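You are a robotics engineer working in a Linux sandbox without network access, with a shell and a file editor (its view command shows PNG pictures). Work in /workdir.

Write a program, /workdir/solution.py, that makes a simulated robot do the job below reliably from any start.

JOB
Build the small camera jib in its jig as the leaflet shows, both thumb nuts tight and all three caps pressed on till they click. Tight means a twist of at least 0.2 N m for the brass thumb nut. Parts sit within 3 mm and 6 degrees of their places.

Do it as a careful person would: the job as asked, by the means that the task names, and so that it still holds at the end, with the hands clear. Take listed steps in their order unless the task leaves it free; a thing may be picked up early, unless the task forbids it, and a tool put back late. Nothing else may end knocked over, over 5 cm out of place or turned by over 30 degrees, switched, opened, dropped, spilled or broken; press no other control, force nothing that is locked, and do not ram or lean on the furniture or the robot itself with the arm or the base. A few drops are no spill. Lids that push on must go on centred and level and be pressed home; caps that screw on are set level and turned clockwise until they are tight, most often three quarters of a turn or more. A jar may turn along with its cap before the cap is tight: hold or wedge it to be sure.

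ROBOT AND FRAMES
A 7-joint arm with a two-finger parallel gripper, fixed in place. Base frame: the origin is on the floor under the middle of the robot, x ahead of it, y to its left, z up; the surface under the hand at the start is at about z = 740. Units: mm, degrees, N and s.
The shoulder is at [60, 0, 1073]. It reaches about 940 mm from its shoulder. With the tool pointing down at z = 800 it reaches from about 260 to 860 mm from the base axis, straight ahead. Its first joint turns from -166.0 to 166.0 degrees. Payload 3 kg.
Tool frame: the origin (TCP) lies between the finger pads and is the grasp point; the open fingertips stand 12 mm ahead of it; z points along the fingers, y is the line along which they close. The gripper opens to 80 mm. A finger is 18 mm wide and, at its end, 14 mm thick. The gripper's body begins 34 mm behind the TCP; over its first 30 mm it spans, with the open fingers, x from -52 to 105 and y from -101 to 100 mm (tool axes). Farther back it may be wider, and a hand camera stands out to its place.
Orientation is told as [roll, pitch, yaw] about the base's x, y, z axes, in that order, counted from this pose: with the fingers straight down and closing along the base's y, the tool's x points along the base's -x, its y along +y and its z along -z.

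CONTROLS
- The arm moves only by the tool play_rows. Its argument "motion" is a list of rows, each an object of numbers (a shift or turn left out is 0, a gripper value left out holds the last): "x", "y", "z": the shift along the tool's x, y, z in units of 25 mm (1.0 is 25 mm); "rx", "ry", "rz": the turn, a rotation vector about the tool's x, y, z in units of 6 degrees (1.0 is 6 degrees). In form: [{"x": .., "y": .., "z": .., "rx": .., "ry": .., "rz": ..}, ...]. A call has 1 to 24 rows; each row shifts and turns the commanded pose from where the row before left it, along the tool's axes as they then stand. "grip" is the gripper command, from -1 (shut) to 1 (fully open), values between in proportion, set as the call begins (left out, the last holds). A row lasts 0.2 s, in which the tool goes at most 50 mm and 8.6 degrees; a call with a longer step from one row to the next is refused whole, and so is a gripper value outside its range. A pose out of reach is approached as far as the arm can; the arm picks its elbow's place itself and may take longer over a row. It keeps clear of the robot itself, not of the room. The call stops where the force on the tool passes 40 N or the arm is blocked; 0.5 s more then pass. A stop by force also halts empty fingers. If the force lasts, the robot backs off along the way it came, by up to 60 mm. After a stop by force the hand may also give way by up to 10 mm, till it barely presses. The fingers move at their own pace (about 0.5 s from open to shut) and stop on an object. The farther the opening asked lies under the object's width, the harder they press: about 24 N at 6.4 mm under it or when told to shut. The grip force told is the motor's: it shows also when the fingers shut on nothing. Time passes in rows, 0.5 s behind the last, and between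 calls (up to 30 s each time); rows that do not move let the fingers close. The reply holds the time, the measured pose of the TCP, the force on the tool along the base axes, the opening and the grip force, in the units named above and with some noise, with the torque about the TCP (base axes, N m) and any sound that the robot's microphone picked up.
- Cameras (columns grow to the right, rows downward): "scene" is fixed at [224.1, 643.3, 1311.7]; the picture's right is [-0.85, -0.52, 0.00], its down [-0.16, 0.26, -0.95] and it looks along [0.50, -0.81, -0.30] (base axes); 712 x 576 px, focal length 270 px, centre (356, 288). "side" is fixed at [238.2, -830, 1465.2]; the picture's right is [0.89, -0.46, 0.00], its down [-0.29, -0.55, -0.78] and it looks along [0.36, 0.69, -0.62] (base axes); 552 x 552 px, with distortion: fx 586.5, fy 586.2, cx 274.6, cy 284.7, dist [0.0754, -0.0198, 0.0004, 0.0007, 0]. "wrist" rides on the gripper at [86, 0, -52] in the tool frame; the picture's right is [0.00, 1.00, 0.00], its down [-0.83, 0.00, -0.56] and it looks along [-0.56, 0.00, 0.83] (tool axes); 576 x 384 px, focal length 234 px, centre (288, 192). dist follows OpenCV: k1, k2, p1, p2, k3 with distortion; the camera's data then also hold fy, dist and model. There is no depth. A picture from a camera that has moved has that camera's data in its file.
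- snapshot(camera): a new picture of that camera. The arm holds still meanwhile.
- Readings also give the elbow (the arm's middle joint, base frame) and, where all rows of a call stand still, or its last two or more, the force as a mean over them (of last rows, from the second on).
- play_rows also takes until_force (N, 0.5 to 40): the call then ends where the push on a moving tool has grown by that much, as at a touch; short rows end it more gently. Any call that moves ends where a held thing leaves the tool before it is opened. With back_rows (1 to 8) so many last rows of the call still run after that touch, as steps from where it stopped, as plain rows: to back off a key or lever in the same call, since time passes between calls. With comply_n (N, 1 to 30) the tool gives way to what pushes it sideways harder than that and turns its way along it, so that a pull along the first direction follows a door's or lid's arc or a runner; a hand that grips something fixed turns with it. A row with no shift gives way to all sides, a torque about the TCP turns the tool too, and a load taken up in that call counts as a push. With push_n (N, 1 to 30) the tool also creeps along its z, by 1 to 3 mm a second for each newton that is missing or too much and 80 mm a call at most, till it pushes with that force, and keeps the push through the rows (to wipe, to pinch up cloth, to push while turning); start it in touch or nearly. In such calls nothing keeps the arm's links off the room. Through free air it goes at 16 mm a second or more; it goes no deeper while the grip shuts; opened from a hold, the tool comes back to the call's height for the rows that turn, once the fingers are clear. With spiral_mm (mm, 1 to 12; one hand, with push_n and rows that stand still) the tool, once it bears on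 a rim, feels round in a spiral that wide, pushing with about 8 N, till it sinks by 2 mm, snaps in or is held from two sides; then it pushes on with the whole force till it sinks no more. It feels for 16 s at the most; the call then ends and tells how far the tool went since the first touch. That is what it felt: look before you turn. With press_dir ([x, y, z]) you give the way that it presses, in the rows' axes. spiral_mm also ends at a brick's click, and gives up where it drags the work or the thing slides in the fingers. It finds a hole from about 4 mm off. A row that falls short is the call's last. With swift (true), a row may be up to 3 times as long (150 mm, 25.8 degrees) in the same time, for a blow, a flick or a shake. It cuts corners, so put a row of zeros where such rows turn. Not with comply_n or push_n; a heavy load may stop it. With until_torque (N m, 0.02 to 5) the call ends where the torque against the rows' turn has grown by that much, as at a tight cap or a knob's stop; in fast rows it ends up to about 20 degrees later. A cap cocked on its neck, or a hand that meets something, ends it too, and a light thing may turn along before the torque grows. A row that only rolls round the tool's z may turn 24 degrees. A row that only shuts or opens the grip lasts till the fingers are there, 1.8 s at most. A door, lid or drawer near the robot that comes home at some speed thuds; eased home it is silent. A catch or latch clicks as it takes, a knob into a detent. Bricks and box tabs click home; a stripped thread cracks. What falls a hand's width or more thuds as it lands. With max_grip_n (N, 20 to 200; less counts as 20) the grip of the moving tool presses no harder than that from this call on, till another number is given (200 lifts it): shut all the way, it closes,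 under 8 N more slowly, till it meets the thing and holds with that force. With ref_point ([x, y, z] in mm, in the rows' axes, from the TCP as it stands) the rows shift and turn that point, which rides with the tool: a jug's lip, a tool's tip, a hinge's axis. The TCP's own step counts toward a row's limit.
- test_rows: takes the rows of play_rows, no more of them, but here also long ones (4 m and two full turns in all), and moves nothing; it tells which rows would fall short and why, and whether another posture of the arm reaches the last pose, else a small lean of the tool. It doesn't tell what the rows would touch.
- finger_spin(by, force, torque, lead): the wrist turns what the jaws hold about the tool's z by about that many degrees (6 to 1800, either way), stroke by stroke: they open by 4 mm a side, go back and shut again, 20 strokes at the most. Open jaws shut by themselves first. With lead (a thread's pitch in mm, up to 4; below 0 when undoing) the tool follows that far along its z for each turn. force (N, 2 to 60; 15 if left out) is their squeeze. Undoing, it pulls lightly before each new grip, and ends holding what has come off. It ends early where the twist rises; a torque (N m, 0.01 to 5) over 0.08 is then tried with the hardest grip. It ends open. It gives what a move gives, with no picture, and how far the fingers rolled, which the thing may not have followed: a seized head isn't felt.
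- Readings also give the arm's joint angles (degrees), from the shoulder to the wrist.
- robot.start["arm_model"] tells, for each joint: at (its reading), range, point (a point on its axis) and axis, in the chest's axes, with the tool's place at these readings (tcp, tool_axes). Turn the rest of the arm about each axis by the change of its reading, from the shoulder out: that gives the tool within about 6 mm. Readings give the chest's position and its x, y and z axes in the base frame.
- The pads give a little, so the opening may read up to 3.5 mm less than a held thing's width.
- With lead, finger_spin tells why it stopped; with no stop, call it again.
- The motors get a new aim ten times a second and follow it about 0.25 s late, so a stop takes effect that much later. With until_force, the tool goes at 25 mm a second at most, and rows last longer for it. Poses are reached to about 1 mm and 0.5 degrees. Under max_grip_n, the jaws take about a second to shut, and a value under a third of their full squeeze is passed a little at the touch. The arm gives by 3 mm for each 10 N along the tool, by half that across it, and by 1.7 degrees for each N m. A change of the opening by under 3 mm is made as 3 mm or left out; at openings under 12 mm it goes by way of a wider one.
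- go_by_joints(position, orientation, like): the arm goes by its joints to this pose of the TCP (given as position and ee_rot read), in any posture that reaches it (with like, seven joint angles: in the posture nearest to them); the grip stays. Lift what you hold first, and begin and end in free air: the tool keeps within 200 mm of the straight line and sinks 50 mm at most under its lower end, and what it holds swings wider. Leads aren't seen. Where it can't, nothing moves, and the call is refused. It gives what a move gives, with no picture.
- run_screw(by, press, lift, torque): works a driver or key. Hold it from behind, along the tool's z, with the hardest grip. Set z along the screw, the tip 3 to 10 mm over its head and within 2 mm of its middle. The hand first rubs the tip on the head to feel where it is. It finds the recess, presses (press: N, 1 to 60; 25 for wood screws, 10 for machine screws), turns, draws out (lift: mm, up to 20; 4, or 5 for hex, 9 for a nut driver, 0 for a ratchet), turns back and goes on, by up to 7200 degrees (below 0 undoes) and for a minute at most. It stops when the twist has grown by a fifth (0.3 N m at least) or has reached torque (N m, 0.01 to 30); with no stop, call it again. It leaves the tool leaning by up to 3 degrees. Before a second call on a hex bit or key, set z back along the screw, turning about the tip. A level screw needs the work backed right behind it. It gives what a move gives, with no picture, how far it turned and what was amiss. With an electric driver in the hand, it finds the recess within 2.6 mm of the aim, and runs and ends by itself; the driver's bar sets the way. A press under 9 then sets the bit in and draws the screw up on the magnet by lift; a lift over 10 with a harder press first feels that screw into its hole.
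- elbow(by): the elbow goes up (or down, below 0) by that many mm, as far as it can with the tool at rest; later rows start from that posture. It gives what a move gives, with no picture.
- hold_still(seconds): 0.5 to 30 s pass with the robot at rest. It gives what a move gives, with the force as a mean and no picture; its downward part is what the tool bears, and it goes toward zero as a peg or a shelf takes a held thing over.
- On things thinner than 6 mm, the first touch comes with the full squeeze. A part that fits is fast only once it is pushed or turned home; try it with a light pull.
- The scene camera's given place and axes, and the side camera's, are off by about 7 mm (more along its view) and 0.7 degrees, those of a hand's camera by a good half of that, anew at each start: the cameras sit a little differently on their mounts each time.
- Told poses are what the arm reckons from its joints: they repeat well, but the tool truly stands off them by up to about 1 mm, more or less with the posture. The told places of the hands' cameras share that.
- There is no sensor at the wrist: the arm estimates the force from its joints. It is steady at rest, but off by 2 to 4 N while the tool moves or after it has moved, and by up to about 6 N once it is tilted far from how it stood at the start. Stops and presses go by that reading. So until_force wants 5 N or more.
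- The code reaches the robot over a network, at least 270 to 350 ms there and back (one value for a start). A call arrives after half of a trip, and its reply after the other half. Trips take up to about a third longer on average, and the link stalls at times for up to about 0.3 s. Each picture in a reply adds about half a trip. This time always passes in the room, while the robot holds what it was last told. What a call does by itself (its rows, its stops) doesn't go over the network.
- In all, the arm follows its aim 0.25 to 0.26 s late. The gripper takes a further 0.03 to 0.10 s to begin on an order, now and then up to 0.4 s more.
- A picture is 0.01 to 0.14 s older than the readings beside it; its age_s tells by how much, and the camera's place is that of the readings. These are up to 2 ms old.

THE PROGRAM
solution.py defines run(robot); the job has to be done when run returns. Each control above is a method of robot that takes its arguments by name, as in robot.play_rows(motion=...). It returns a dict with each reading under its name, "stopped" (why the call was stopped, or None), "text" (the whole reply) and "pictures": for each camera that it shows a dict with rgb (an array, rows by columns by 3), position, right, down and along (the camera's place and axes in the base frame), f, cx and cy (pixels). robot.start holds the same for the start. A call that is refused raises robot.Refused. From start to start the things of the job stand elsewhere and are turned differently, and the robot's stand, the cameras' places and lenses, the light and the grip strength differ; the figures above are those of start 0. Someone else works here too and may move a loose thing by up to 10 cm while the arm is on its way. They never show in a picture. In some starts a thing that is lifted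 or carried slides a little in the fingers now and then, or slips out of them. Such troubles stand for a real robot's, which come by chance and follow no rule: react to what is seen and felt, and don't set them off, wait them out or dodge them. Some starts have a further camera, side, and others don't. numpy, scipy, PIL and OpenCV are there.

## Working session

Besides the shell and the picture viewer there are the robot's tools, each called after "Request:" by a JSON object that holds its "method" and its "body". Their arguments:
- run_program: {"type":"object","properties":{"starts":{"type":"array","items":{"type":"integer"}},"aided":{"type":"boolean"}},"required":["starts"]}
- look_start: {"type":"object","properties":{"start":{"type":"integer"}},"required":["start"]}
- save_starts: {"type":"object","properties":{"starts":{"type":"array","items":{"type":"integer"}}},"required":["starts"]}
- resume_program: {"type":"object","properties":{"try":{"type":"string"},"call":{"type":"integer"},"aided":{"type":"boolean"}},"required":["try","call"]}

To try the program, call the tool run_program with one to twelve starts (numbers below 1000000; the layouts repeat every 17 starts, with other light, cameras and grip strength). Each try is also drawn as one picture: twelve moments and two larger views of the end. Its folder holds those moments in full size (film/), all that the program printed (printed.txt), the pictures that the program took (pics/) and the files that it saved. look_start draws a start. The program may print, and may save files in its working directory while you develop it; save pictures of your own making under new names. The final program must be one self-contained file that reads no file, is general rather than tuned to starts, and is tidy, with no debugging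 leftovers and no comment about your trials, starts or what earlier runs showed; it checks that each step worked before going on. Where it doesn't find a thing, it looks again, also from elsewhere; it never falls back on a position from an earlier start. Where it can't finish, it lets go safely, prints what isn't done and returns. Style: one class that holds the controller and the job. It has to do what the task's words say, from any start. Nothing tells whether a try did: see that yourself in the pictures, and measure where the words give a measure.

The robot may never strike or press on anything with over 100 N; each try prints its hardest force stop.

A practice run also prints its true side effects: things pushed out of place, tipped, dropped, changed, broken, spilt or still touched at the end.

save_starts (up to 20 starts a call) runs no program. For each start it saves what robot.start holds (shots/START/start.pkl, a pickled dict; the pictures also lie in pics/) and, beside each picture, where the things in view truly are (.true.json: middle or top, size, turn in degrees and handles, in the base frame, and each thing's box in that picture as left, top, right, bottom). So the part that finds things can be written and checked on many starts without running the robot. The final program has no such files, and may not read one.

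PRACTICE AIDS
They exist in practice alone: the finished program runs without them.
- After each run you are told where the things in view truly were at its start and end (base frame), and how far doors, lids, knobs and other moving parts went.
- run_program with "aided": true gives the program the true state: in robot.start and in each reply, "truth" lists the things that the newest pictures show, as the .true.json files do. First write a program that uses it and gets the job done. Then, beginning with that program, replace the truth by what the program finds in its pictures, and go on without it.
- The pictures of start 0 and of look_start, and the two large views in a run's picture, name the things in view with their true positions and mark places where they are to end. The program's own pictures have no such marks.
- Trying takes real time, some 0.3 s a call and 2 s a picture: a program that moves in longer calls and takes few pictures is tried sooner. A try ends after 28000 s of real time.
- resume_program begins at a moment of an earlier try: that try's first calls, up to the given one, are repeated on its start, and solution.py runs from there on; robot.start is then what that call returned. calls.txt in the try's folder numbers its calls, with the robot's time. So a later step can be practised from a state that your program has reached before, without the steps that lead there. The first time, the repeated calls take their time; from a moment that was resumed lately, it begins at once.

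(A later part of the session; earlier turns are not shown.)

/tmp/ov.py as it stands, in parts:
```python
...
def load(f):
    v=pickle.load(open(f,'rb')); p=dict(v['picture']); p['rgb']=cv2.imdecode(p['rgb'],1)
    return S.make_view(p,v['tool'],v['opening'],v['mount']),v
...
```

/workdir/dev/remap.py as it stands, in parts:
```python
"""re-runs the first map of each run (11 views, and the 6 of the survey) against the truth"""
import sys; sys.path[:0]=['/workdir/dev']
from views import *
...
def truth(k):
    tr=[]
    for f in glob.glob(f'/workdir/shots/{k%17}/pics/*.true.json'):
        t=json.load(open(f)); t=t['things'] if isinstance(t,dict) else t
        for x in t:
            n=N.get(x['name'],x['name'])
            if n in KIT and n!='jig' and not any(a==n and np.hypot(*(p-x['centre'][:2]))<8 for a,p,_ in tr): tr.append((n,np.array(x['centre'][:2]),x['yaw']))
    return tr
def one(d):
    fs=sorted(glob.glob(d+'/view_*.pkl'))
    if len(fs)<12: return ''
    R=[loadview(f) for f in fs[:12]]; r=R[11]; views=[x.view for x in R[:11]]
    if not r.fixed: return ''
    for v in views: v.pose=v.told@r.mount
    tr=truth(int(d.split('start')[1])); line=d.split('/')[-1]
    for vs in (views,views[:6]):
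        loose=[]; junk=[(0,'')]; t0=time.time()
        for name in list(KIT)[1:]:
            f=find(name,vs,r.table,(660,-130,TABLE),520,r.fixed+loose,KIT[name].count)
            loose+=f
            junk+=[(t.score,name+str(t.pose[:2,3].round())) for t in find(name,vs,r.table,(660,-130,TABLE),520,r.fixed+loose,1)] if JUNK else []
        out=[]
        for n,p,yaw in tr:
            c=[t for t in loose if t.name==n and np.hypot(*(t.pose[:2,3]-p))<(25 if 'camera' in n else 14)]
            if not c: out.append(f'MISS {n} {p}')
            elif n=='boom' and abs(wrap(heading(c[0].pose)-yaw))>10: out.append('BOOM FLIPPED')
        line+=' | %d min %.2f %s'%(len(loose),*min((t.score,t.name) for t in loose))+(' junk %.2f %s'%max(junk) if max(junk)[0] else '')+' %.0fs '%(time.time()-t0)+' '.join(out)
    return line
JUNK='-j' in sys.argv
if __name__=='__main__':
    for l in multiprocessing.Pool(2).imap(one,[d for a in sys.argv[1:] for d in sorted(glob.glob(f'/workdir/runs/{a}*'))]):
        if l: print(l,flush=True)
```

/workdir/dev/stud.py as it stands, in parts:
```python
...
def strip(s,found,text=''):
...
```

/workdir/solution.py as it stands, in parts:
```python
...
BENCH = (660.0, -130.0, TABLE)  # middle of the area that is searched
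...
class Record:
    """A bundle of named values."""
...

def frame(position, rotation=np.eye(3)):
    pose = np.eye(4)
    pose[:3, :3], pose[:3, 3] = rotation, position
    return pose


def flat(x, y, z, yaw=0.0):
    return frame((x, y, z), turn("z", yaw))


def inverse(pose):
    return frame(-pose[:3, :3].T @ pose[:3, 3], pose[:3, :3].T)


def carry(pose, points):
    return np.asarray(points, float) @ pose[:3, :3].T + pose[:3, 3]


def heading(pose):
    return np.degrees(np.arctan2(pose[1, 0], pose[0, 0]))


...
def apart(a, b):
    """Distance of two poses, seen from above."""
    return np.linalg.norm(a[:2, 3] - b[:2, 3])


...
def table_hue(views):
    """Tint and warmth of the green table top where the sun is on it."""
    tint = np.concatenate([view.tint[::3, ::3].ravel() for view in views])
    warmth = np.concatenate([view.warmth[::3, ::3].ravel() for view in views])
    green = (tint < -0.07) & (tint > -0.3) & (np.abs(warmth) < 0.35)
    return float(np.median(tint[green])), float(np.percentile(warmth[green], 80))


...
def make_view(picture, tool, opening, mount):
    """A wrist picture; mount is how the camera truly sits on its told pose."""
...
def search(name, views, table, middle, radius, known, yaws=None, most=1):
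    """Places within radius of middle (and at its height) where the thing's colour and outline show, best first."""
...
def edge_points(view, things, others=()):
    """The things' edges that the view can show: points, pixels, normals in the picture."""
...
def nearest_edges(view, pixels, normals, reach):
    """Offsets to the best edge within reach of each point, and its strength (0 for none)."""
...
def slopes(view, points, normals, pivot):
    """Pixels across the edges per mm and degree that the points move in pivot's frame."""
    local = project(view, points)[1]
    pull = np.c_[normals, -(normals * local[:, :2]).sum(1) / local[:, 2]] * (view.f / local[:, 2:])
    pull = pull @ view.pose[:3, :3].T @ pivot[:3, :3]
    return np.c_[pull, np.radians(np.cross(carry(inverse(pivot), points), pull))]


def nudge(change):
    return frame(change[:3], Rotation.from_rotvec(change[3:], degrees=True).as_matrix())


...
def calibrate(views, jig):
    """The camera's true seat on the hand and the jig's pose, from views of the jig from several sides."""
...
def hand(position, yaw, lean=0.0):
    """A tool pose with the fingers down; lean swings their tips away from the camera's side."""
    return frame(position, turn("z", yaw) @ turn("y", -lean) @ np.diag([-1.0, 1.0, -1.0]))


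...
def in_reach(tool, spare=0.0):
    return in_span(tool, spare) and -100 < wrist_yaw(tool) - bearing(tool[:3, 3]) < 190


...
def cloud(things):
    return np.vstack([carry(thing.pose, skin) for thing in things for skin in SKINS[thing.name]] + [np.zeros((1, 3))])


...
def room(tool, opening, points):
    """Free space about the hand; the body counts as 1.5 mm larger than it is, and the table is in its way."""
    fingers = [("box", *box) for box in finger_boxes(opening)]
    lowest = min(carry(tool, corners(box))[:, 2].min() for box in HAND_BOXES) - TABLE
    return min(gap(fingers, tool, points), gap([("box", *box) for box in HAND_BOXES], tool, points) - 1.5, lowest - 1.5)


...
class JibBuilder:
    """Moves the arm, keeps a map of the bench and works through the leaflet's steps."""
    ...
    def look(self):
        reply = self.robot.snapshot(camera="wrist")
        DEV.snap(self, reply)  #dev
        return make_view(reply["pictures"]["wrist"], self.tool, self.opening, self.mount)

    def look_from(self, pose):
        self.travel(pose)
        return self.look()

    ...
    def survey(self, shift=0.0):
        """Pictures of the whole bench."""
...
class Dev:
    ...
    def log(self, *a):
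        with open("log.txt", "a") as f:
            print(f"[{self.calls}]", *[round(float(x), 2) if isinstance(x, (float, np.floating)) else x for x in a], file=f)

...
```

```bash
cd /workdir; cat src/[a-y]_*.py > solution.py; cat > dev/calset.py <<'EOF'
"""first 11 views of each run, and the mount that fits the true layout"""
import sys; sys.path[:0]=['/workdir/dev']
from views import *
import json, os, multiprocessing
from remap import truth
cv2.setNumThreads(1)
v0=pickle.load(open('/workdir/runs/036_start209/view_011.pkl','rb'))
p=v0['picture']; CAM=inverse(v0['tool'])@frame(p['position'],Rotation.from_matrix(np.array([p['right'],p['down'],p['along']]).T).as_matrix())
def first_views(d,n=11):
    fs=sorted(glob.glob(d+'/view_*.pkl'))
    if fs:
        out=[]
        for f in fs[:n]:
            r=pickle.load(open(f,'rb')); p=dict(r['picture']); p['rgb']=cv2.imdecode(p['rgb'],1)
            out.append(make_view(p,r['tool'],r['opening'],np.eye(4)))
        return out
    out=[]
    for f in sorted(glob.glob(d+'/pics/*_wrist.json'))[1:n+1]:
        p=json.load(open(f)); p['rgb']=cv2.imread(f[:-4]+'png')[...,::-1]
        told=frame(p['position'],Rotation.from_matrix(np.array([p['right'],p['down'],p['along']]).T).as_matrix())
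        out.append(make_view(p,told@inverse(CAM),80,np.eye(4)))
    return out
def true_things(k):
    out=[Record(name='jig',pose=flat(750,-130,740))]
    for n,p,yaw in truth(k):
        if 'bracket' in n: pose=flat(*p,740,yaw+90)@flat(0,16*('camera' in n),0)
        else: pose=flat(*p,740,yaw)
        out.append(Record(name=n,pose=pose))
    return out
def true_mount(views,things,own):
    for reach in (4,3,3,2,2,1.5,1.5):
        A=np.diag(np.array([5,5,9,1,1,1.])**-2); b=-A@own
        for v in views:
            v.pose=v.told@nudge(own)
            for t in things:
                pts,pix,nor=edge_points(v,[t],[o for o in things if o is not t and apart(o.pose,t.pose)<300])
                if len(pts)<10: continue
                miss,s=nearest_edges(v,pix,nor,reach); w=s/(1+(miss/(0.35*reach))**2)
                J=-slopes(v,pts,nor,v.pose); A+=J.T*w@J; b+=J.T*w@miss
        own=own+np.linalg.solve(A,b)*1.3
    return own
def vec(m): return np.r_[m[:3,3],Rotation.from_matrix(m[:3,:3]).as_rotvec(degrees=True)]
def one(d):
    views=first_views(d); k=int(d.split('start')[1])
    table=table_hue(views[:6]); rough=search('jig',views[:6],table,BENCH,400,[])[0]
    r=calibrate(views[6:]+[views[4]],rough)
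    own=true_mount(views,true_things(k),vec(r.mount))
    own=true_mount(views,true_things(k),own)
    print(d[-13:],'rough',rough.pose[:2,3],round(heading(rough.pose),1),'jig',r.pose[:2,3]-(750,-130),r.used,'true',own,'err',vec(r.mount)-own,flush=True)
    return d,own
if __name__=='__main__':
    ds=[d for a in ('021','022','026','033','034','035') for d in sorted(glob.glob(f'/workdir/runs/{a}*')) if d[-11:]!='026_start39']
    pickle.dump(dict(multiprocessing.Pool(2).map(one,ds,1)),open('/workdir/dev/mounts.pkl','wb'))
EOF
time python3 dev/calset.py
```

```text
s/021_start17 rough [ 752. -126.] 0.0 jig [0.78 0.12] 6 true [-1.87 -2.56  4.41  0.31 -0.07 -0.35] err [ 0.6   0.28 -0.04  0.04 -0.09  0.03]
s/021_start18 rough [ 748. -122.] 0.0 jig [-0.   -0.58] 6 true [-0.51 -0.15 -3.49  0.16  0.2  -0.25] err [ 0.45 -0.11  0.17 -0.04 -0.11 -0.14]
s/021_start19 rough [ 752. -134.] 0.0 jig [-1.33 -0.04] 6 true [ 2.3  -0.12  7.78  0.23  0.34 -0.24] err [-0.65 -0.97 -0.99  0.04 -0.03  0.06]
s/021_start21 rough [ 752. -126.] -1.2 jig [-0.25 -0.61] 6 true [-4.34 -0.73  2.72  0.29  0.2  -0.03] err [-0.21  0.29 -0.17  0.09 -0.01  0.04]
s/021_start23 rough [ 752. -130.] 0.0 jig [ 0.13 -0.18] 6 true [ 0.43 -0.05  1.6  -0.16 -0.21 -0.22] err [ 0.06  0.74  0.1   0.12 -0.03  0.05]
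s/021_start22 rough [ 752. -130.] 0.0 jig [-0.36 -0.08] 6 true [-0.55  0.89 -3.42  0.3  -0.09 -0.24] err [-0.16 -0.33 -0.2   0.01 -0.02  0.13]
s/022_start24 rough [ 748. -130.] 0.0 jig [-0.45  0.09] 6 true [-0.14  0.02 -1.01 -0.19  0.32  0.24] err [ 0.59 -0.06 -0.24  0.06 -0.11 -0.08]
s/022_start20 rough [ 752. -130.] -1.2 jig [1.   0.24] 6 true [-1.39 -1.48 -8.54  0.22  0.23 -0.22] err [ 0.83  0.43  0.19 -0.02 -0.1  -0.05]
s/022_start26 rough [ 744. -130.] 0.0 jig [-0.8 -0.8] 6 true [ 0.66  2.52 -6.66  0.04 -0.29 -0.1 ] err [-0.01 -0.11 -0.65  0.09 -0.13 -0.07]
s/022_start25 rough [ 756. -130.] 0.0 jig [-0.67 -0.67] 6 true [-3.21 -2.95  4.22  0.08  0.33  0.02] err [ 0.01 -0.07 -0.57  0.15 -0.14 -0.17]
s/022_start27 rough [ 748. -126.] 0.0 jig [-0.14 -1.05] 6 true [-2.35  0.83  0.16  0.05  0.12  0.29] err [ 0.71  0.34 -0.08  0.09 -0.26 -0.02]
s/022_start28 rough [ 748. -130.] 0.0 jig [-1.35  0.02] 6 true [ 1.58  3.43 -0.1   0.32 -0.   -0.37] err [ 0.39 -1.04 -0.58  0.07 -0.03 -0.03]
s/022_start29 rough [ 748. -126.] 0.0 jig [-0.68  1.36] 6 true [-2.68 -0.02  1.57 -0.12  0.08  0.25] err [ 0.83 -0.31 -0.4   0.12  0.06 -0.06]
s/022_start30 rough [ 752. -130.] 0.0 jig [-1.16  0.86] 6 true [ 2.84 -0.27 -3.15  0.16 -0.17 -0.  ] err [ 0.7  -0.53 -0.72  0.13 -0.03  0.08]
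s/022_start31 rough [ 748. -130.] 0.0 jig [-0.97  0.09] 6 true [-0.19  0.53  3.98 -0.25 -0.08  0.06] err [-0.08 -0.56 -0.58  0.08  0.03 -0.03]
s/022_start32 rough [ 748. -126.] 0.0 jig [ 0.91 -0.03] 6 true [-3.07  1.64 -1.07  0.19  0.32  0.25] err [ 0.16  0.18  0.27 -0.05 -0.04  0.05]
s/022_start33 rough [ 748. -126.] 0.0 jig [0.2  0.77] 6 true [ 3.04  0.83  0.58  0.01 -0.71  0.36] err [ 0.04  0.54 -0.39  0.15  0.1  -0.12]
s/026_start38 rough [ 748. -130.] 0.0 jig [-1.01 -0.74] 6 true [ 0.41 -0.72 -5.46 -0.31 -0.1  -0.08] err [-0.19 -0.69 -0.86  0.05 -0.02  0.01]
s/026_start41 rough [ 748. -126.] 0.0 jig [-0.37  0.69] 6 true [-2.84  2.69  7.2   0.18  0.08  0.24] err [ 0.37  0.04 -0.06  0.08 -0.   -0.16]
s/026_start40 rough [ 748. -134.] 0.0 jig [-0.66  1.18] 6 true [ 2.88 -0.02  9.21 -0.53  0.3  -0.14] err [ 1.   -0.19 -0.52  0.13  0.02 -0.09]
s/026_start42 rough [ 748. -126.] 0.0 jig [0.65 0.41] 6 true [-1.63 -0.43 -3.01 -0.06 -0.31  0.17] err [ 0.36  0.29  0.24  0.02 -0.03  0.  ]
s/026_start43 rough [ 748. -134.] 0.0 jig [ 0.09 -1.62] 6 true [ 5.28  1.66  1.99  0.12 -0.07 -0.4 ] err [ 0.24  0.21 -0.55 -0.   -0.24  0.09]
033_start1026 rough [ 752. -126.] 0.0 jig [0.84 2.55] 6 true [-2.1   0.88  1.85  0.14 -0.11  0.28] err [ 1.84  1.3   0.56  0.11  0.1  -0.06]
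033_start1028 rough [ 748. -126.] 0.0 jig [-0.42  1.48] 6 true [-1.37  0.12  2.3  -0.06 -0.23 -0.39] err [ 1.04 -0.15 -0.54  0.16  0.03 -0.19]
033_start1035 rough [ 752. -130.] 0.0 jig [ 1.24 -0.68] 6 true [ 1.27 -3.67  3.74 -0.12 -0.05 -0.31] err [-0.52  0.92  0.28  0.    0.04 -0.06]
033_start1046 rough [ 752. -130.] 0.0 jig [0.09 1.17] 6 true [-3.11 -2.06  1.02  0.08  0.34  0.08] err [ 0.53  0.55 -0.16  0.08  0.03 -0.06]
033_start1071 rough [ 752. -130.] 0.0 jig [-0.65 -0.38] 6 true [-1.78  0.44  0.78  0.11  0.21  0.17] err [-0.19 -0.35 -0.95  0.1  -0.07 -0.1 ]
033_start1053 rough [ 748. -126.] 0.0 jig [ 0.01 -0.96] 6 true [ 0.39 -0.39 -2.98 -0.15 -0.23 -0.17] err [-0.59  0.37 -0.13  0.06  0.02 -0.06]
033_start1109 rough [ 752. -126.] 0.0 jig [ 0.36 -0.58] 6 true [-2.93 -3.    1.78 -0.39 -0.08 -0.06] err [ 0.16  0.15  0.28 -0.   -0.06 -0.16]
s/033_start39 rough [ 744. -130.] -1.2 jig [-0.78 -0.63] 6 true [ 1.66  3.48 -3.8  -0.15  0.25  0.32] err [ 0.15 -0.3  -0.15  0.06 -0.14 -0.09]
034_start1076 rough [ 748. -130.] -1.2 jig [0.55 0.76] 6 true [ 5.09  1.94 -2.11 -0.06 -0.36  0.2 ] err [ 0.19  0.01 -0.08 -0.03  0.09 -0.15]
034_start1016 rough [ 744. -130.] -1.2 jig [ 1.22 -0.19] 6 true [ 0.6   1.33 -7.71 -0.2   0.25 -0.31] err [ 0.01  1.    0.07 -0.01 -0.06 -0.04]
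034_start1111 rough [ 748. -130.] -1.2 jig [ 0.57 -1.  ] 6 true [ 0.49  0.6  -0.88 -0.03  0.1  -0.35] err [-0.27  0.79 -0.06  0.05 -0.03 -0.12]
034_start1108 rough [ 748. -126.] 0.0 jig [ 0.38 -0.78] 6 true [-2.21  2.36 -2.43  0.15  0.31 -0.05] err [ 0.51  0.41  0.32  0.04 -0.2   0.03]
/035_start200 rough [ 756. -130.] 0.0 jig [1.64 0.17] 6 true [ 0.97 -6.34  3.27  0.   -0.11 -0.01] err [ 0.39  1.97  0.4   0.14 -0.04  0.03]
/035_start201 rough [ 748. -130.] -1.2 jig [0.89 0.34] 6 true [ 2.54  4.34  2.77  0.18 -0.04  0.54] err [ 0.42  0.85  0.33  0.06 -0.02 -0.02]
/035_start203 rough [ 752. -126.] -2.4 jig [-0.02  2.56] 6 true [-0.14 -4.42 -0.57 -0.14 -0.5   0.23] err [ 2.68  0.81 -0.43  0.28 -0.03 -0.1 ]
/035_start202 rough [ 744. -130.] -1.2 jig [ 0.71 -1.44] 6 true [-2.34  3.99 -3.2   0.19  0.48 -0.47] err [-0.03  0.7   0.15  0.04 -0.16 -0.05]
/035_start204 rough [ 748. -134.] -1.2 jig [-0.63 -0.06] 6 true [ 1.78 -2.02 -4.46 -0.17  0.19  0.05] err [ 0.32 -0.19 -0.68  0.12 -0.08 -0.13]
/035_start205 rough [ 748. -130.] 0.0 jig [ 1.21 -0.66] 6 true [-0.45  0.82 -2.17 -0.21  0.38 -0.51] err [-0.07  1.3   0.34  0.04 -0.03  0.14]
/035_start206 rough [ 748. -130.] 0.0 jig [ 0.33 -1.57] 6 true [-4.37  0.74 -1.99 -0.11  0.34 -0.79] err [-0.31  0.58 -0.29  0.06 -0.16  0.1 ]
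/035_start207 rough [ 748. -130.] -1.2 jig [-0.66 -0.26] 6 true [-0.35  1.39 -4.59 -0.26 -0.05  0.31] err [-0.45 -0.41 -0.36  0.02  0.01 -0.08]
/035_start208 rough [ 744. -130.] -1.2 jig [-0.78 -1.09] 6 true [ 1.94  2.48  1.2  -0.36  0.18 -0.22] err [-0.59 -0.76 -0.36 -0.01 -0.04 -0.01]
/035_start209 rough [ 764. -134.] 2.4 jig [ 3.41 -1.89] 6 true [ 5.76 -2.33  5.51 -0.23 -0.1  -0.17] err [-1.49  2.77  0.81  0.01 -0.06 -0.09]
/035_start210 rough [ 752. -122.] 0.0 jig [-1.55  0.6 ] 6 true [-4.71 -3.78 -6.96 -0.21 -0.17  0.21] err [ 1.11 -0.55 -0.87  0.19 -0.04 -0.03]
/035_start211 rough [ 736. -130.] 1.2 jig [-1.04 -0.42] 6 true [ 1.52  0.04  4.24 -0.17 -0.24 -0.12] err [ 0.42 -0.17 -0.58  0.13 -0.19  0.07]
real	4m13.160s
user	6m33.751s
sys	0m9.348s
```

```bash
cd /workdir
python3 - <<'EOF'
import sys; sys.path[:0]=['/workdir/dev','/workdir']
from remap import *
import re
for k in range(17):
    print(k,[(n,int(np.hypot(p[0]-60,p[1]))) for n,p,y in truth(k) if np.hypot(p[0]-60,p[1])>835])
S=[]
for f in glob.glob('/workdir/runs/0[23][0-9]*/log.txt'):
    if f.split('/')[3][:3] not in ('021','022','026','033','034'): continue
    last=''
    for l in open(f):
        if ' pick ' in l: last=l[:60].strip()
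        m=re.search(r'still \[(.*?)\] (\S+)',l)
        if m:
            c=np.array(m[1].split(),float); S.append((np.hypot(*c[:2]),float(m[2])))
            if S[-1][0]>2 or S[-1][1]<0.55: print(f[14:28],last,c[:2],m[2])
S=np.array(S); print(len(S),np.percentile(S[:,0],[50,90,99]),np.percentile(S[:,1],[1,10,50]))
EOF
cat > dev/calrun.py <<'EOF'


def run(robot):
    b = JibBuilder(robot)
    views = b.survey()
    b.table = table_hue(views)
    rough = search("jig", views, b.table, BENCH, 400, [])[0]
    sides = [(0, 150, 170, 22), (-10, 170, 170, 0), (-20, 160, 135, -11), (-50, 160, 90, 0), (-50, 160, 45, 0), (-50, 160, 0, 0), (-50, 160, -45, 0), (-50, 160, -90, 0),
             (-70, 150, 0, -22), (-30, 180, 0, 22), (0, 150, 170, -22), (-30, 150, 90, -22), (-30, 150, -90, -22), (-30, 150, 40, -22), (-30, 150, 130, -22), (-30, 150, -45, -22)]
    for x, z, yaw, lean in sides:
        try:
            b.look_from(hand(carry(rough.pose, (x, 0, z)), heading(rough.pose) + yaw, lean))
        except Trouble as t:
            print(x, z, yaw, lean, t)
            b.look()
EOF
cat src/[a-y]_*.py dev/calrun.py > solution.py
python3 - <<'EOF'
import sys; sys.path[:0]=['/workdir']
from solution import *
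# clearance to the nearest leaflet seen so far for the planned poses
lf=cloud([Record(name='leaflet',pose=flat(946-81,-130,740,0))])
for x,z,yaw,lean in [(0, 150, 170, 22), (-10, 170, 170, 0), (-20, 160, 135, -11),(0,150,170,-22),(-30,150,130,-22),(-50,160,90,0),(-30,180,0,22)]:
    t=hand((750+x,-130,740+z),yaw,lean); print(x,z,yaw,lean,in_reach(t),round(room(t,80,lf)))
EOF
```

```text
0 [('camera bracket', 859), ('pin cap', 843)]
1 [('thumb nut', 842), ('pin cap', 852)]
2 [('camera bracket', 892), ('thumb nut', 852)]
3 [('pin cap', 842)]
4 [('camera bracket', 884)]
5 [('camera bracket', 897), ('pin cap', 872)]
6 [('pin cap', 871)]
7 [('camera bracket', 871)]
8 []
9 [('pin cap', 861)]
10 [('camera bracket', 845), ('pin cap', 849)]
11 [('camera bracket', 860)]
12 [('pin cap', 854)]
13 [('camera bracket', 899), ('thumb nut', 852)]
14 [('pin cap', 882)]
15 [('camera bracket', 845)]
16 [('spacer', 851), ('pin cap', 842)]
033_start1109/ [583]   pick pin cap 0 3.5 lean 6 yaw 30.0 open 36 early 0 l [-3.06  3.72] 0.41
022_start32/lo [66]   pick spacer 0 2.3 lean 0 yaw -0.0 0.0 open 38 early 0 [0.73 0.4 ] 0.01
021_start17/lo [448]   pick thumb nut 0 5.0 lean 0 yaw 30.0 -0.0 open 41.4 [-0.76 -0.88] 0.42
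021_start23/lo [187]   pick thumb nut 0 5.0 lean 12 yaw 15.0 -0.0 open 41.4 [2.16 0.69] 0.74
022_start26/lo [661]   pick small counterweight 0 2.5 lean 0 yaw 15.0 0.0 o [0.76 2.  ] 0.1
022_start33/lo [124]   pick spacer 0 2.3 lean 24 yaw -30.0 -60.0 open 38 ea [-0.25  0.1 ] 0.54
619 [0.39 0.87 1.53] [0.59 0.73 0.83]
0 150 170 22 True 55
-10 170 170 0 True 98
-20 160 135 -11 True 98
0 150 170 -22 True 98
-30 150 130 -22 True 98
-50 160 90 0 True 98
-30 180 0 22 True 98
```

Request:
{"method": "run_program", "body": {"starts": [209,203,1026,200,210,205,39,1028,40,28,206,43], "aided": true}}

```text
start 209: the program ran to its end; ended at 94 s after 47 calls; force stops 0; side effects: none; picture: runs/037_start209/film.png
truly, at the start (base frame, mm): mast bracket middle [703.0, 137.0, 761.0], turned -126.0 degrees; camera bracket middle [843.0, -439.0, 763.0], turned -75.0 degrees; spacer middle [529.0, -335.0, 744.0], turned -67.0 degrees; spacer middle [594.0, -486.0, 744.0], turned -60.0 degrees; spacer middle [747.0, -404.0, 744.0], turned -86.0 degrees; spacer middle [648.0, -455.0, 744.0], turned -78.0 degrees; jib boom middle [570.0, -58.0, 765.0], turned -96.0 degrees; leveling bar middle [649.0, -174.0, 746.0], turned -87.0 degrees; large counterweight middle [485.0, 37.0, 747.0], turned -65.0 degrees; small counterweight middle [547.0, 265.0, 746.0], turned -79.0 degrees; brass thumb nut middle [743.0, 218.0, 748.0], turned -66.0 degrees; pin cap middle [540.0, -447.0, 747.0], turned -111.0 degrees; brass thumb nut middle [831.0, 270.0, 748.0], turned -75.0 degrees; pin cap middle [757.0, -524.0, 747.0], turned -90.0 degrees; post cap middle [553.0, 188.0, 748.0], turned -71.0 degrees
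truly, at the end (base frame, mm): mast bracket middle [703.0, 137.0, 761.0], turned -126.0 degrees; camera bracket middle [843.0, -439.0, 763.0], turned -75.0 degrees; spacer middle [529.0, -335.0, 744.0], turned -67.0 degrees; spacer middle [594.0, -486.0, 744.0], turned -60.0 degrees; spacer middle [747.0, -404.0, 744.0], turned -86.0 degrees; spacer middle [648.0, -455.0, 744.0], turned -78.0 degrees; jib boom middle [570.0, -58.0, 765.0], turned -96.0 degrees; leveling bar middle [649.0, -174.0, 746.0], turned -87.0 degrees; large counterweight middle [485.0, 37.0, 747.0], turned -65.0 degrees; small counterweight middle [547.0, 265.0, 746.0], turned -79.0 degrees; brass thumb nut middle [743.0, 218.0, 748.0], turned -66.0 degrees; pin cap middle [540.0, -447.0, 747.0], turned -111.0 degrees; brass thumb nut middle [831.0, 270.0, 748.0], turned -75.0 degrees; pin cap middle [757.0, -524.0, 747.0], turned -90.0 degrees; post cap middle [553.0, 188.0, 748.0], turned -71.0 degrees; leaflet middle [998.0, 6.0, 873.0], turned -81.0 degrees
0 150 170 22 there is no clear way

start 203: the program ran to its end; ended at 90 s after 48 calls; force stops 0; side effects: none; picture: runs/037_start203/film.png
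truly, at the start (base frame, mm): mast bracket middle [683.0, 126.0, 761.0], turned -57.0 degrees; camera bracket middle [763.0, -399.0, 763.0], turned -80.0 degrees; spacer middle [525.0, -390.0, 744.0], turned -72.0 degrees; spacer middle [509.0, -442.0, 744.0], turned -75.0 degrees; spacer middle [595.0, -395.0, 744.0], turned -88.0 degrees; spacer middle [742.0, -510.0, 744.0], turned -114.0 degrees; jib boom middle [535.0, -150.0, 765.0], turned -103.0 degrees; leveling bar middle [653.0, -136.0, 746.0], turned -93.0 degrees; large counterweight middle [555.0, 133.0, 747.0], turned -60.0 degrees; small counterweight middle [582.0, 263.0, 746.0], turned -94.0 degrees; brass thumb nut middle [865.0, 149.0, 748.0], turned -111.0 degrees; pin cap middle [696.0, -552.0, 747.0], turned -58.0 degrees; brass thumb nut middle [765.0, 264.0, 748.0], turned -115.0 degrees; pin cap middle [609.0, -496.0, 747.0], turned -78.0 degrees; post cap middle [697.0, 247.0, 748.0], turned -128.0 degrees
truly, at the end (base frame, mm): mast bracket middle [683.0, 126.0, 761.0], turned -57.0 degrees; camera bracket middle [763.0, -399.0, 763.0], turned -80.0 degrees; spacer middle [525.0, -390.0, 744.0], turned -72.0 degrees; spacer middle [509.0, -442.0, 744.0], turned -75.0 degrees; spacer middle [595.0, -395.0, 744.0], turned -88.0 degrees; spacer middle [742.0, -510.0, 744.0], turned -114.0 degrees; jib boom middle [535.0, -150.0, 765.0], turned -103.0 degrees; leveling bar middle [653.0, -136.0, 746.0], turned -93.0 degrees; large counterweight middle [555.0, 133.0, 747.0], turned -60.0 degrees; small counterweight middle [582.0, 263.0, 746.0], turned -94.0 degrees; brass thumb nut middle [865.0, 149.0, 748.0], turned -111.0 degrees; pin cap middle [696.0, -552.0, 747.0], turned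 -58.0 degrees; brass thumb nut middle [765.0, 264.0, 748.0], turned -115.0 degrees; pin cap middle [609.0, -496.0, 747.0], turned -78.0 degrees; post cap middle [697.0, 247.0, 748.0], turned -128.0 degrees; leaflet middle [963.0, -150.0, 873.0], turned -95.0 degrees

start 1026: the program ran to its end; ended at 95 s after 48 calls; force stops 0; side effects: none; picture: runs/037_start1026/film.png
truly, at the start (base frame, mm): mast bracket middle [741.0, 157.0, 761.0], turned -78.0 degrees; camera bracket middle [729.0, -403.0, 763.0], turned -96.0 degrees; spacer middle [587.0, -388.0, 744.0], turned -97.0 degrees; spacer middle [498.0, -424.0, 744.0], turned -70.0 degrees; spacer middle [642.0, -405.0, 744.0], turned -78.0 degrees; spacer middle [613.0, -447.0, 744.0], turned -109.0 degrees; jib boom middle [541.0, -155.0, 765.0], turned -76.0 degrees; leveling bar middle [651.0, -108.0, 746.0], turned -94.0 degrees; large counterweight middle [534.0, 119.0, 747.0], turned -90.0 degrees; small counterweight middle [632.0, 140.0, 746.0], turned -91.0 degrees; brass thumb nut middle [849.0, 247.0, 748.0], turned -115.0 degrees; pin cap middle [685.0, -468.0, 747.0], turned -106.0 degrees; brass thumb nut middle [739.0, 272.0, 748.0], turned -114.0 degrees; pin cap middle [797.0, -466.0, 747.0], turned -90.0 degrees; post cap middle [668.0, 238.0, 748.0], turned -68.0 degrees
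truly, at the end (base frame, mm): mast bracket middle [741.0, 157.0, 761.0], turned -78.0 degrees; camera bracket middle [729.0, -403.0, 763.0], turned -96.0 degrees; spacer middle [587.0, -388.0, 744.0], turned -97.0 degrees; spacer middle [498.0, -424.0, 744.0], turned -70.0 degrees; spacer middle [642.0, -405.0, 744.0], turned -78.0 degrees; spacer middle [613.0, -447.0, 744.0], turned -109.0 degrees; jib boom middle [541.0, -155.0, 765.0], turned -76.0 degrees; leveling bar middle [651.0, -108.0, 746.0], turned -94.0 degrees; large counterweight middle [534.0, 119.0, 747.0], turned -90.0 degrees; small counterweight middle [632.0, 140.0, 746.0], turned -91.0 degrees; brass thumb nut middle [849.0, 247.0, 748.0], turned -115.0 degrees; pin cap middle [685.0, -468.0, 747.0], turned -106.0 degrees; brass thumb nut middle [739.0, 272.0, 748.0], turned -114.0 degrees; pin cap middle [797.0, -466.0, 747.0], turned -90.0 degrees; post cap middle [668.0, 238.0, 748.0], turned -68.0 degrees; leaflet middle [1030.0, -89.0, 873.0], turned -91.0 degrees

start 200: the program ran to its end; ended at 92 s after 48 calls; force stops 0; side effects: none; picture: runs/037_start200/film.png
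truly, at the start (base frame, mm): mast bracket middle [768.0, 133.0, 761.0], turned -89.0 degrees; camera bracket middle [848.0, -434.0, 763.0], turned -71.0 degrees; spacer middle [552.0, -405.0, 744.0], turned -104.0 degrees; spacer middle [544.0, -459.0, 744.0], turned -89.0 degrees; spacer middle [628.0, -347.0, 744.0], turned -93.0 degrees; spacer middle [616.0, -398.0, 744.0], turned -94.0 degrees; jib boom middle [539.0, -132.0, 765.0], turned -103.0 degrees; leveling bar middle [637.0, -104.0, 746.0], turned -87.0 degrees; large counterweight middle [599.0, 132.0, 747.0], turned -70.0 degrees; small counterweight middle [475.0, 185.0, 746.0], turned -61.0 degrees; brass thumb nut middle [749.0, 280.0, 748.0], turned -58.0 degrees; pin cap middle [638.0, -537.0, 747.0], turned -62.0 degrees; brass thumb nut middle [873.0, 255.0, 748.0], turned -65.0 degrees; pin cap middle [708.0, -469.0, 747.0], turned -79.0 degrees; post cap middle [684.0, 207.0, 748.0], turned -56.0 degrees
truly, at the end (base frame, mm): mast bracket middle [768.0, 133.0, 761.0], turned -89.0 degrees; camera bracket middle [848.0, -434.0, 763.0], turned -71.0 degrees; spacer middle [552.0, -405.0, 744.0], turned -104.0 degrees; spacer middle [544.0, -459.0, 744.0], turned -89.0 degrees; spacer middle [628.0, -347.0, 744.0], turned -93.0 degrees; spacer middle [616.0, -398.0, 744.0], turned -94.0 degrees; jib boom middle [539.0, -132.0, 765.0], turned -103.0 degrees; leveling bar middle [637.0, -104.0, 746.0], turned -87.0 degrees; large counterweight middle [599.0, 132.0, 747.0], turned -70.0 degrees; small counterweight middle [475.0, 185.0, 746.0], turned -61.0 degrees; brass thumb nut middle [749.0, 280.0, 748.0], turned -58.0 degrees; pin cap middle [638.0, -537.0, 747.0], turned -62.0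 degrees; brass thumb nut middle [873.0, 255.0, 748.0], turned -65.0 degrees; pin cap middle [708.0, -469.0, 747.0], turned -79.0 degrees; post cap middle [684.0, 207.0, 748.0], turned -56.0 degrees; leaflet middle [991.0, -21.0, 873.0], turned -95.0 degrees

start 210: the program ran to its end; ended at 94 s after 48 calls; force stops 0; side effects: none; picture: runs/037_start210/film.png
truly, at the start (base frame, mm): mast bracket middle [741.0, 157.0, 761.0], turned -78.0 degrees; camera bracket middle [729.0, -403.0, 763.0], turned -96.0 degrees; spacer middle [587.0, -388.0, 744.0], turned -97.0 degrees; spacer middle [498.0, -424.0, 744.0], turned -70.0 degrees; spacer middle [642.0, -405.0, 744.0], turned -78.0 degrees; spacer middle [613.0, -447.0, 744.0], turned -109.0 degrees; jib boom middle [541.0, -155.0, 765.0], turned -76.0 degrees; leveling bar middle [651.0, -108.0, 746.0], turned -94.0 degrees; large counterweight middle [534.0, 119.0, 747.0], turned -90.0 degrees; small counterweight middle [632.0, 140.0, 746.0], turned -91.0 degrees; brass thumb nut middle [849.0, 247.0, 748.0], turned -115.0 degrees; pin cap middle [685.0, -468.0, 747.0], turned -106.0 degrees; brass thumb nut middle [739.0, 272.0, 748.0], turned -114.0 degrees; pin cap middle [797.0, -466.0, 747.0], turned -90.0 degrees; post cap middle [668.0, 238.0, 748.0], turned -68.0 degrees
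truly, at the end (base frame, mm): mast bracket middle [741.0, 157.0, 761.0], turned -78.0 degrees; camera bracket middle [729.0, -403.0, 763.0], turned -96.0 degrees; spacer middle [587.0, -388.0, 744.0], turned -97.0 degrees; spacer middle [498.0, -424.0, 744.0], turned -70.0 degrees; spacer middle [642.0, -405.0, 744.0], turned -78.0 degrees; spacer middle [613.0, -447.0, 744.0], turned -109.0 degrees; jib boom middle [541.0, -155.0, 765.0], turned -76.0 degrees; leveling bar middle [651.0, -108.0, 746.0], turned -94.0 degrees; large counterweight middle [534.0, 119.0, 747.0], turned -90.0 degrees; small counterweight middle [632.0, 140.0, 746.0], turned -91.0 degrees; brass thumb nut middle [849.0, 247.0, 748.0], turned -115.0 degrees; pin cap middle [685.0, -468.0, 747.0], turned -106.0 degrees; brass thumb nut middle [739.0, 272.0, 748.0], turned -114.0 degrees; pin cap middle [797.0, -466.0, 747.0], turned -90.0 degrees; post cap middle [668.0, 238.0, 748.0], turned -68.0 degrees; leaflet middle [1030.0, -89.0, 873.0], turned -91.0 degrees

start 205: the program ran to its end; ended at 90 s after 48 calls; force stops 0; side effects: none; picture: runs/037_start205/film.png
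truly, at the start (base frame, mm): mast bracket middle [838.0, 165.0, 761.0], turned -82.0 degrees; camera bracket middle [760.0, -402.0, 763.0], turned -98.0 degrees; spacer middle [610.0, -324.0, 744.0], turned -71.0 degrees; spacer middle [511.0, -457.0, 744.0], turned -119.0 degrees; spacer middle [639.0, -375.0, 744.0], turned -69.0 degrees; spacer middle [692.0, -481.0, 744.0], turned -113.0 degrees; jib boom middle [535.0, -193.0, 765.0], turned -90.0 degrees; leveling bar middle [634.0, -52.0, 746.0], turned -78.0 degrees; large counterweight middle [569.0, 133.0, 747.0], turned -55.0 degrees; small counterweight middle [538.0, 257.0, 746.0], turned -84.0 degrees; brass thumb nut middle [861.0, 261.0, 748.0], turned -127.0 degrees; pin cap middle [650.0, -561.0, 747.0], turned -77.0 degrees; brass thumb nut middle [691.0, 134.0, 748.0], turned -99.0 degrees; pin cap middle [738.0, -518.0, 747.0], turned -115.0 degrees; post cap middle [743.0, 223.0, 748.0], turned -109.0 degrees
truly, at the end (base frame, mm): mast bracket middle [838.0, 165.0, 761.0], turned -82.0 degrees; camera bracket middle [760.0, -402.0, 763.0], turned -98.0 degrees; spacer middle [610.0, -324.0, 744.0], turned -71.0 degrees; spacer middle [511.0, -457.0, 744.0], turned -119.0 degrees; spacer middle [639.0, -375.0, 744.0], turned -69.0 degrees; spacer middle [692.0, -481.0, 744.0], turned -113.0 degrees; jib boom middle [535.0, -193.0, 765.0], turned -90.0 degrees; leveling bar middle [634.0, -52.0, 746.0], turned -78.0 degrees; large counterweight middle [569.0, 133.0, 747.0], turned -55.0 degrees; small counterweight middle [538.0, 257.0, 746.0], turned -84.0 degrees; brass thumb nut middle [861.0, 261.0, 748.0], turned -127.0 degrees; pin cap middle [650.0, -561.0, 747.0], turned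 -77.0 degrees; brass thumb nut middle [691.0, 134.0, 748.0], turned -99.0 degrees; pin cap middle [738.0, -518.0, 747.0], turned -115.0 degrees; post cap middle [743.0, 223.0, 748.0], turned -109.0 degrees; leaflet middle [946.0, -179.0, 873.0], turned -93.0 degrees

start 39: the program ran to its end; ended at 90 s after 48 calls; force stops 0; side effects: none; picture: runs/037_start39/film.png
truly, at the start (base frame, mm): mast bracket middle [703.0, 137.0, 761.0], turned -126.0 degrees; camera bracket middle [843.0, -440.0, 763.0], turned -75.0 degrees; spacer middle [529.0, -335.0, 744.0], turned -67.0 degrees; spacer middle [594.0, -486.0, 744.0], turned -60.0 degrees; spacer middle [747.0, -404.0, 744.0], turned -86.0 degrees; spacer middle [648.0, -455.0, 744.0], turned -78.0 degrees; jib boom middle [570.0, -58.0, 765.0], turned -96.0 degrees; leveling bar middle [649.0, -174.0, 746.0], turned -87.0 degrees; large counterweight middle [485.0, 36.0, 747.0], turned -65.0 degrees; small counterweight middle [547.0, 265.0, 746.0], turned -79.0 degrees; brass thumb nut middle [743.0, 217.0, 748.0], turned -66.0 degrees; pin cap middle [540.0, -448.0, 747.0], turned -111.0 degrees; brass thumb nut middle [831.0, 270.0, 748.0], turned -75.0 degrees; pin cap middle [757.0, -524.0, 747.0], turned -90.0 degrees; post cap middle [553.0, 188.0, 748.0], turned -71.0 degrees
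truly, at the end (base frame, mm): mast bracket middle [703.0, 137.0, 761.0], turned -126.0 degrees; camera bracket middle [843.0, -440.0, 763.0], turned -75.0 degrees; spacer middle [529.0, -335.0, 744.0], turned -67.0 degrees; spacer middle [594.0, -486.0, 744.0], turned -60.0 degrees; spacer middle [747.0, -404.0, 744.0], turned -86.0 degrees; spacer middle [648.0, -455.0, 744.0], turned -78.0 degrees; jib boom middle [570.0, -58.0, 765.0], turned -96.0 degrees; leveling bar middle [649.0, -174.0, 746.0], turned -87.0 degrees; large counterweight middle [485.0, 36.0, 747.0], turned -65.0 degrees; small counterweight middle [547.0, 265.0, 746.0], turned -79.0 degrees; brass thumb nut middle [743.0, 217.0, 748.0], turned -66.0 degrees; pin cap middle [540.0, -448.0, 747.0], turned -111.0 degrees; brass thumb nut middle [831.0, 270.0, 748.0], turned -75.0 degrees; pin cap middle [757.0, -524.0, 747.0], turned -90.0 degrees; post cap middle [553.0, 188.0, 748.0], turned -71.0 degrees; leaflet middle [998.0, 6.0, 873.0], turned -81.0 degrees

start 1028: the program ran to its end; ended at 92 s after 48 calls; force stops 0; side effects: none; picture: runs/037_start1028/film.png
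truly, at the start (base frame, mm): mast bracket middle [792.0, 137.0, 761.0], turned -62.0 degrees; camera bracket middle [755.0, -433.0, 763.0], turned -72.0 degrees; spacer middle [615.0, -328.0, 744.0], turned -118.0 degrees; spacer middle [540.0, -445.0, 744.0], turned -109.0 degrees; spacer middle [604.0, -383.0, 744.0], turned -55.0 degrees; spacer middle [606.0, -445.0, 744.0], turned -75.0 degrees; jib boom middle [530.0, -162.0, 765.0], turned -92.0 degrees; leveling bar middle [655.0, -103.0, 746.0], turned -94.0 degrees; large counterweight middle [646.0, 143.0, 747.0], turned -88.0 degrees; small counterweight middle [471.0, 109.0, 746.0], turned -62.0 degrees; brass thumb nut middle [728.0, 279.0, 748.0], turned -111.0 degrees; pin cap middle [541.0, -494.0, 747.0], turned -121.0 degrees; brass thumb nut middle [835.0, 241.0, 748.0], turned -94.0 degrees; pin cap middle [681.0, -534.0, 747.0], turned -95.0 degrees; post cap middle [626.0, 204.0, 748.0], turned -90.0 degrees
truly, at the end (base frame, mm): mast bracket middle [792.0, 137.0, 761.0], turned -62.0 degrees; camera bracket middle [755.0, -433.0, 763.0], turned -72.0 degrees; spacer middle [615.0, -328.0, 744.0], turned -118.0 degrees; spacer middle [540.0, -445.0, 744.0], turned -109.0 degrees; spacer middle [604.0, -383.0, 744.0], turned -55.0 degrees; spacer middle [606.0, -445.0, 744.0], turned -75.0 degrees; jib boom middle [530.0, -162.0, 765.0], turned -92.0 degrees; leveling bar middle [655.0, -103.0, 746.0], turned -94.0 degrees; large counterweight middle [646.0, 143.0, 747.0], turned -88.0 degrees; small counterweight middle [471.0, 109.0, 746.0], turned -62.0 degrees; brass thumb nut middle [728.0, 279.0, 748.0], turned -111.0 degrees; pin cap middle [541.0, -494.0, 747.0], turned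 -121.0 degrees; brass thumb nut middle [835.0, 241.0, 748.0], turned -94.0 degrees; pin cap middle [681.0, -534.0, 747.0], turned -95.0 degrees; post cap middle [626.0, 204.0, 748.0], turned -90.0 degrees; leaflet middle [983.0, -165.0, 873.0], turned -98.0 degrees

start 40: the program ran to its end; ended at 95 s after 48 calls; force stops 0; side effects: none; picture: runs/037_start40/film.png
truly, at the start (base frame, mm): mast bracket middle [741.0, 157.0, 761.0], turned -78.0 degrees; camera bracket middle [729.0, -403.0, 763.0], turned -96.0 degrees; spacer middle [587.0, -388.0, 744.0], turned -97.0 degrees; spacer middle [498.0, -424.0, 744.0], turned -70.0 degrees; spacer middle [642.0, -405.0, 744.0], turned -78.0 degrees; spacer middle [613.0, -447.0, 744.0], turned -109.0 degrees; jib boom middle [541.0, -155.0, 765.0], turned -76.0 degrees; leveling bar middle [651.0, -108.0, 746.0], turned -94.0 degrees; large counterweight middle [534.0, 119.0, 747.0], turned -90.0 degrees; small counterweight middle [632.0, 140.0, 746.0], turned -91.0 degrees; brass thumb nut middle [849.0, 247.0, 748.0], turned -115.0 degrees; pin cap middle [685.0, -468.0, 747.0], turned -106.0 degrees; brass thumb nut middle [739.0, 272.0, 748.0], turned -114.0 degrees; pin cap middle [797.0, -466.0, 747.0], turned -90.0 degrees; post cap middle [668.0, 238.0, 748.0], turned -68.0 degrees
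truly, at the end (base frame, mm): mast bracket middle [741.0, 157.0, 761.0], turned -78.0 degrees; camera bracket middle [729.0, -403.0, 763.0], turned -96.0 degrees; spacer middle [587.0, -388.0, 744.0], turned -97.0 degrees; spacer middle [498.0, -424.0, 744.0], turned -70.0 degrees; spacer middle [642.0, -405.0, 744.0], turned -78.0 degrees; spacer middle [613.0, -447.0, 744.0], turned -109.0 degrees; jib boom middle [541.0, -155.0, 765.0], turned -76.0 degrees; leveling bar middle [651.0, -108.0, 746.0], turned -94.0 degrees; large counterweight middle [534.0, 119.0, 747.0], turned -90.0 degrees; small counterweight middle [632.0, 140.0, 746.0], turned -91.0 degrees; brass thumb nut middle [849.0, 247.0, 748.0], turned -115.0 degrees; pin cap middle [685.0, -468.0, 747.0], turned -106.0 degrees; brass thumb nut middle [739.0, 272.0, 748.0], turned -114.0 degrees; pin cap middle [797.0, -466.0, 747.0], turned -90.0 degrees; post cap middle [668.0, 238.0, 748.0], turned -68.0 degrees; leaflet middle [1030.0, -89.0, 873.0], turned -91.0 degrees

start 28: the program ran to its end; ended at 97 s after 48 calls; force stops 0; side effects: none; picture: runs/037_start28/film.png
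truly, at the start (base frame, mm): mast bracket middle [765.0, 143.0, 761.0], turned -75.0 degrees; camera bracket middle [801.0, -440.0, 763.0], turned -73.0 degrees; spacer middle [710.0, -442.0, 744.0], turned -76.0 degrees; spacer middle [620.0, -339.0, 744.0], turned -87.0 degrees; spacer middle [546.0, -368.0, 744.0], turned -95.0 degrees; spacer middle [625.0, -460.0, 744.0], turned -85.0 degrees; jib boom middle [568.0, -74.0, 765.0], turned -90.0 degrees; leveling bar middle [655.0, -150.0, 746.0], turned -90.0 degrees; large counterweight middle [637.0, 54.0, 747.0], turned -63.0 degrees; small counterweight middle [476.0, 139.0, 746.0], turned -113.0 degrees; brass thumb nut middle [662.0, 143.0, 748.0], turned -89.0 degrees; pin cap middle [529.0, -509.0, 747.0], turned -110.0 degrees; brass thumb nut middle [800.0, 215.0, 748.0], turned -117.0 degrees; pin cap middle [610.0, -538.0, 747.0], turned -94.0 degrees; post cap middle [601.0, 205.0, 748.0], turned -112.0 degrees
truly, at the end (base frame, mm): mast bracket middle [765.0, 143.0, 761.0], turned -75.0 degrees; camera bracket middle [801.0, -440.0, 763.0], turned -73.0 degrees; spacer middle [710.0, -442.0, 744.0], turned -76.0 degrees; spacer middle [620.0, -339.0, 744.0], turned -87.0 degrees; spacer middle [546.0, -368.0, 744.0], turned -95.0 degrees; spacer middle [625.0, -460.0, 744.0], turned -85.0 degrees; jib boom middle [568.0, -74.0, 765.0], turned -90.0 degrees; leveling bar middle [655.0, -150.0, 746.0], turned -90.0 degrees; large counterweight middle [637.0, 54.0, 747.0], turned -63.0 degrees; small counterweight middle [476.0, 139.0, 746.0], turned -113.0 degrees; brass thumb nut middle [662.0, 143.0, 748.0], turned -89.0 degrees; pin cap middle [529.0, -509.0, 747.0], turned -110.0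 degrees; brass thumb nut middle [800.0, 215.0, 748.0], turned -117.0 degrees; pin cap middle [610.0, -538.0, 747.0], turned -94.0 degrees; post cap middle [601.0, 205.0, 748.0], turned -112.0 degrees; leaflet middle [995.0, -182.0, 873.0], turned -96.0 degrees

start 206: the program ran to its end; ended at 98 s after 48 calls; force stops 0; side effects: none; picture: runs/037_start206/film.png
truly, at the start (base frame, mm): mast bracket middle [818.0, 165.0, 761.0], turned -95.0 degrees; camera bracket middle [820.0, -468.0, 763.0], turned -106.0 degrees; spacer middle [497.0, -327.0, 744.0], turned -80.0 degrees; spacer middle [487.0, -424.0, 744.0], turned -96.0 degrees; spacer middle [606.0, -381.0, 744.0], turned -125.0 degrees; spacer middle [557.0, -385.0, 744.0], turned -93.0 degrees; jib boom middle [541.0, -98.0, 765.0], turned -79.0 degrees; leveling bar middle [633.0, -200.0, 746.0], turned -95.0 degrees; large counterweight middle [592.0, 166.0, 747.0], turned -86.0 degrees; small counterweight middle [665.0, 155.0, 746.0], turned -99.0 degrees; brass thumb nut middle [740.0, 223.0, 748.0], turned -98.0 degrees; pin cap middle [528.0, -512.0, 747.0], turned -129.0 degrees; brass thumb nut middle [877.0, 242.0, 748.0], turned -69.0 degrees; pin cap middle [733.0, -429.0, 747.0], turned -97.0 degrees; post cap middle [748.0, 107.0, 748.0], turned -73.0 degrees
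truly, at the end (base frame, mm): mast bracket middle [818.0, 165.0, 761.0], turned -95.0 degrees; camera bracket middle [820.0, -468.0, 763.0], turned -106.0 degrees; spacer middle [497.0, -327.0, 744.0], turned -80.0 degrees; spacer middle [487.0, -424.0, 744.0], turned -96.0 degrees; spacer middle [606.0, -381.0, 744.0], turned -125.0 degrees; spacer middle [557.0, -385.0, 744.0], turned -93.0 degrees; jib boom middle [541.0, -98.0, 765.0], turned -79.0 degrees; leveling bar middle [633.0, -200.0, 746.0], turned -95.0 degrees; large counterweight middle [592.0, 166.0, 747.0], turned -86.0 degrees; small counterweight middle [665.0, 155.0, 746.0], turned -99.0 degrees; brass thumb nut middle [740.0, 223.0, 748.0], turned -98.0 degrees; pin cap middle [528.0, -512.0, 747.0], turned -129.0 degrees; brass thumb nut middle [877.0, 242.0, 748.0], turned -69.0 degrees; pin cap middle [733.0, -429.0, 747.0], turned -97.0 degrees; post cap middle [748.0, 107.0, 748.0], turned -73.0 degrees; leaflet middle [982.0, -175.0, 873.0], turned -77.0 degrees

start 43: the program ran to its end; ended at 93 s after 48 calls; force stops 0; side effects: none; picture: runs/037_start43/film.png
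truly, at the start (base frame, mm): mast bracket middle [867.0, 155.0, 761.0], turned -59.0 degrees; camera bracket middle [742.0, -431.0, 763.0], turned -112.0 degrees; spacer middle [596.0, -384.0, 744.0], turned -73.0 degrees; spacer middle [555.0, -458.0, 744.0], turned -119.0 degrees; spacer middle [632.0, -337.0, 744.0], turned -89.0 degrees; spacer middle [651.0, -485.0, 744.0], turned -115.0 degrees; jib boom middle [543.0, -136.0, 765.0], turned -79.0 degrees; leveling bar middle [650.0, -173.0, 746.0], turned -96.0 degrees; large counterweight middle [569.0, 135.0, 747.0], turned -86.0 degrees; small counterweight middle [469.0, 134.0, 746.0], turned -69.0 degrees; brass thumb nut middle [844.0, 258.0, 748.0], turned -60.0 degrees; pin cap middle [598.0, -502.0, 747.0], turned -108.0 degrees; brass thumb nut middle [758.0, 123.0, 748.0], turned -55.0 degrees; pin cap middle [717.0, -558.0, 747.0], turned -106.0 degrees; post cap middle [637.0, 170.0, 748.0], turned -122.0 degrees
truly, at the end (base frame, mm): mast bracket middle [867.0, 155.0, 761.0], turned -59.0 degrees; camera bracket middle [742.0, -431.0, 763.0], turned -112.0 degrees; spacer middle [596.0, -384.0, 744.0], turned -73.0 degrees; spacer middle [555.0, -458.0, 744.0], turned -119.0 degrees; spacer middle [632.0, -337.0, 744.0], turned -89.0 degrees; spacer middle [651.0, -485.0, 744.0], turned -115.0 degrees; jib boom middle [543.0, -136.0, 765.0], turned -79.0 degrees; leveling bar middle [650.0, -173.0, 746.0], turned -96.0 degrees; large counterweight middle [569.0, 135.0, 747.0], turned -86.0 degrees; small counterweight middle [469.0, 134.0, 746.0], turned -69.0 degrees; brass thumb nut middle [844.0, 258.0, 748.0], turned -60.0 degrees; pin cap middle [598.0, -502.0, 747.0], turned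 -108.0 degrees; brass thumb nut middle [758.0, 123.0, 748.0], turned -55.0 degrees; pin cap middle [717.0, -558.0, 747.0], turned -106.0 degrees; post cap middle [637.0, 170.0, 748.0], turned -122.0 degrees; leaflet middle [957.0, -171.0, 873.0], turned -84.0 degrees
```

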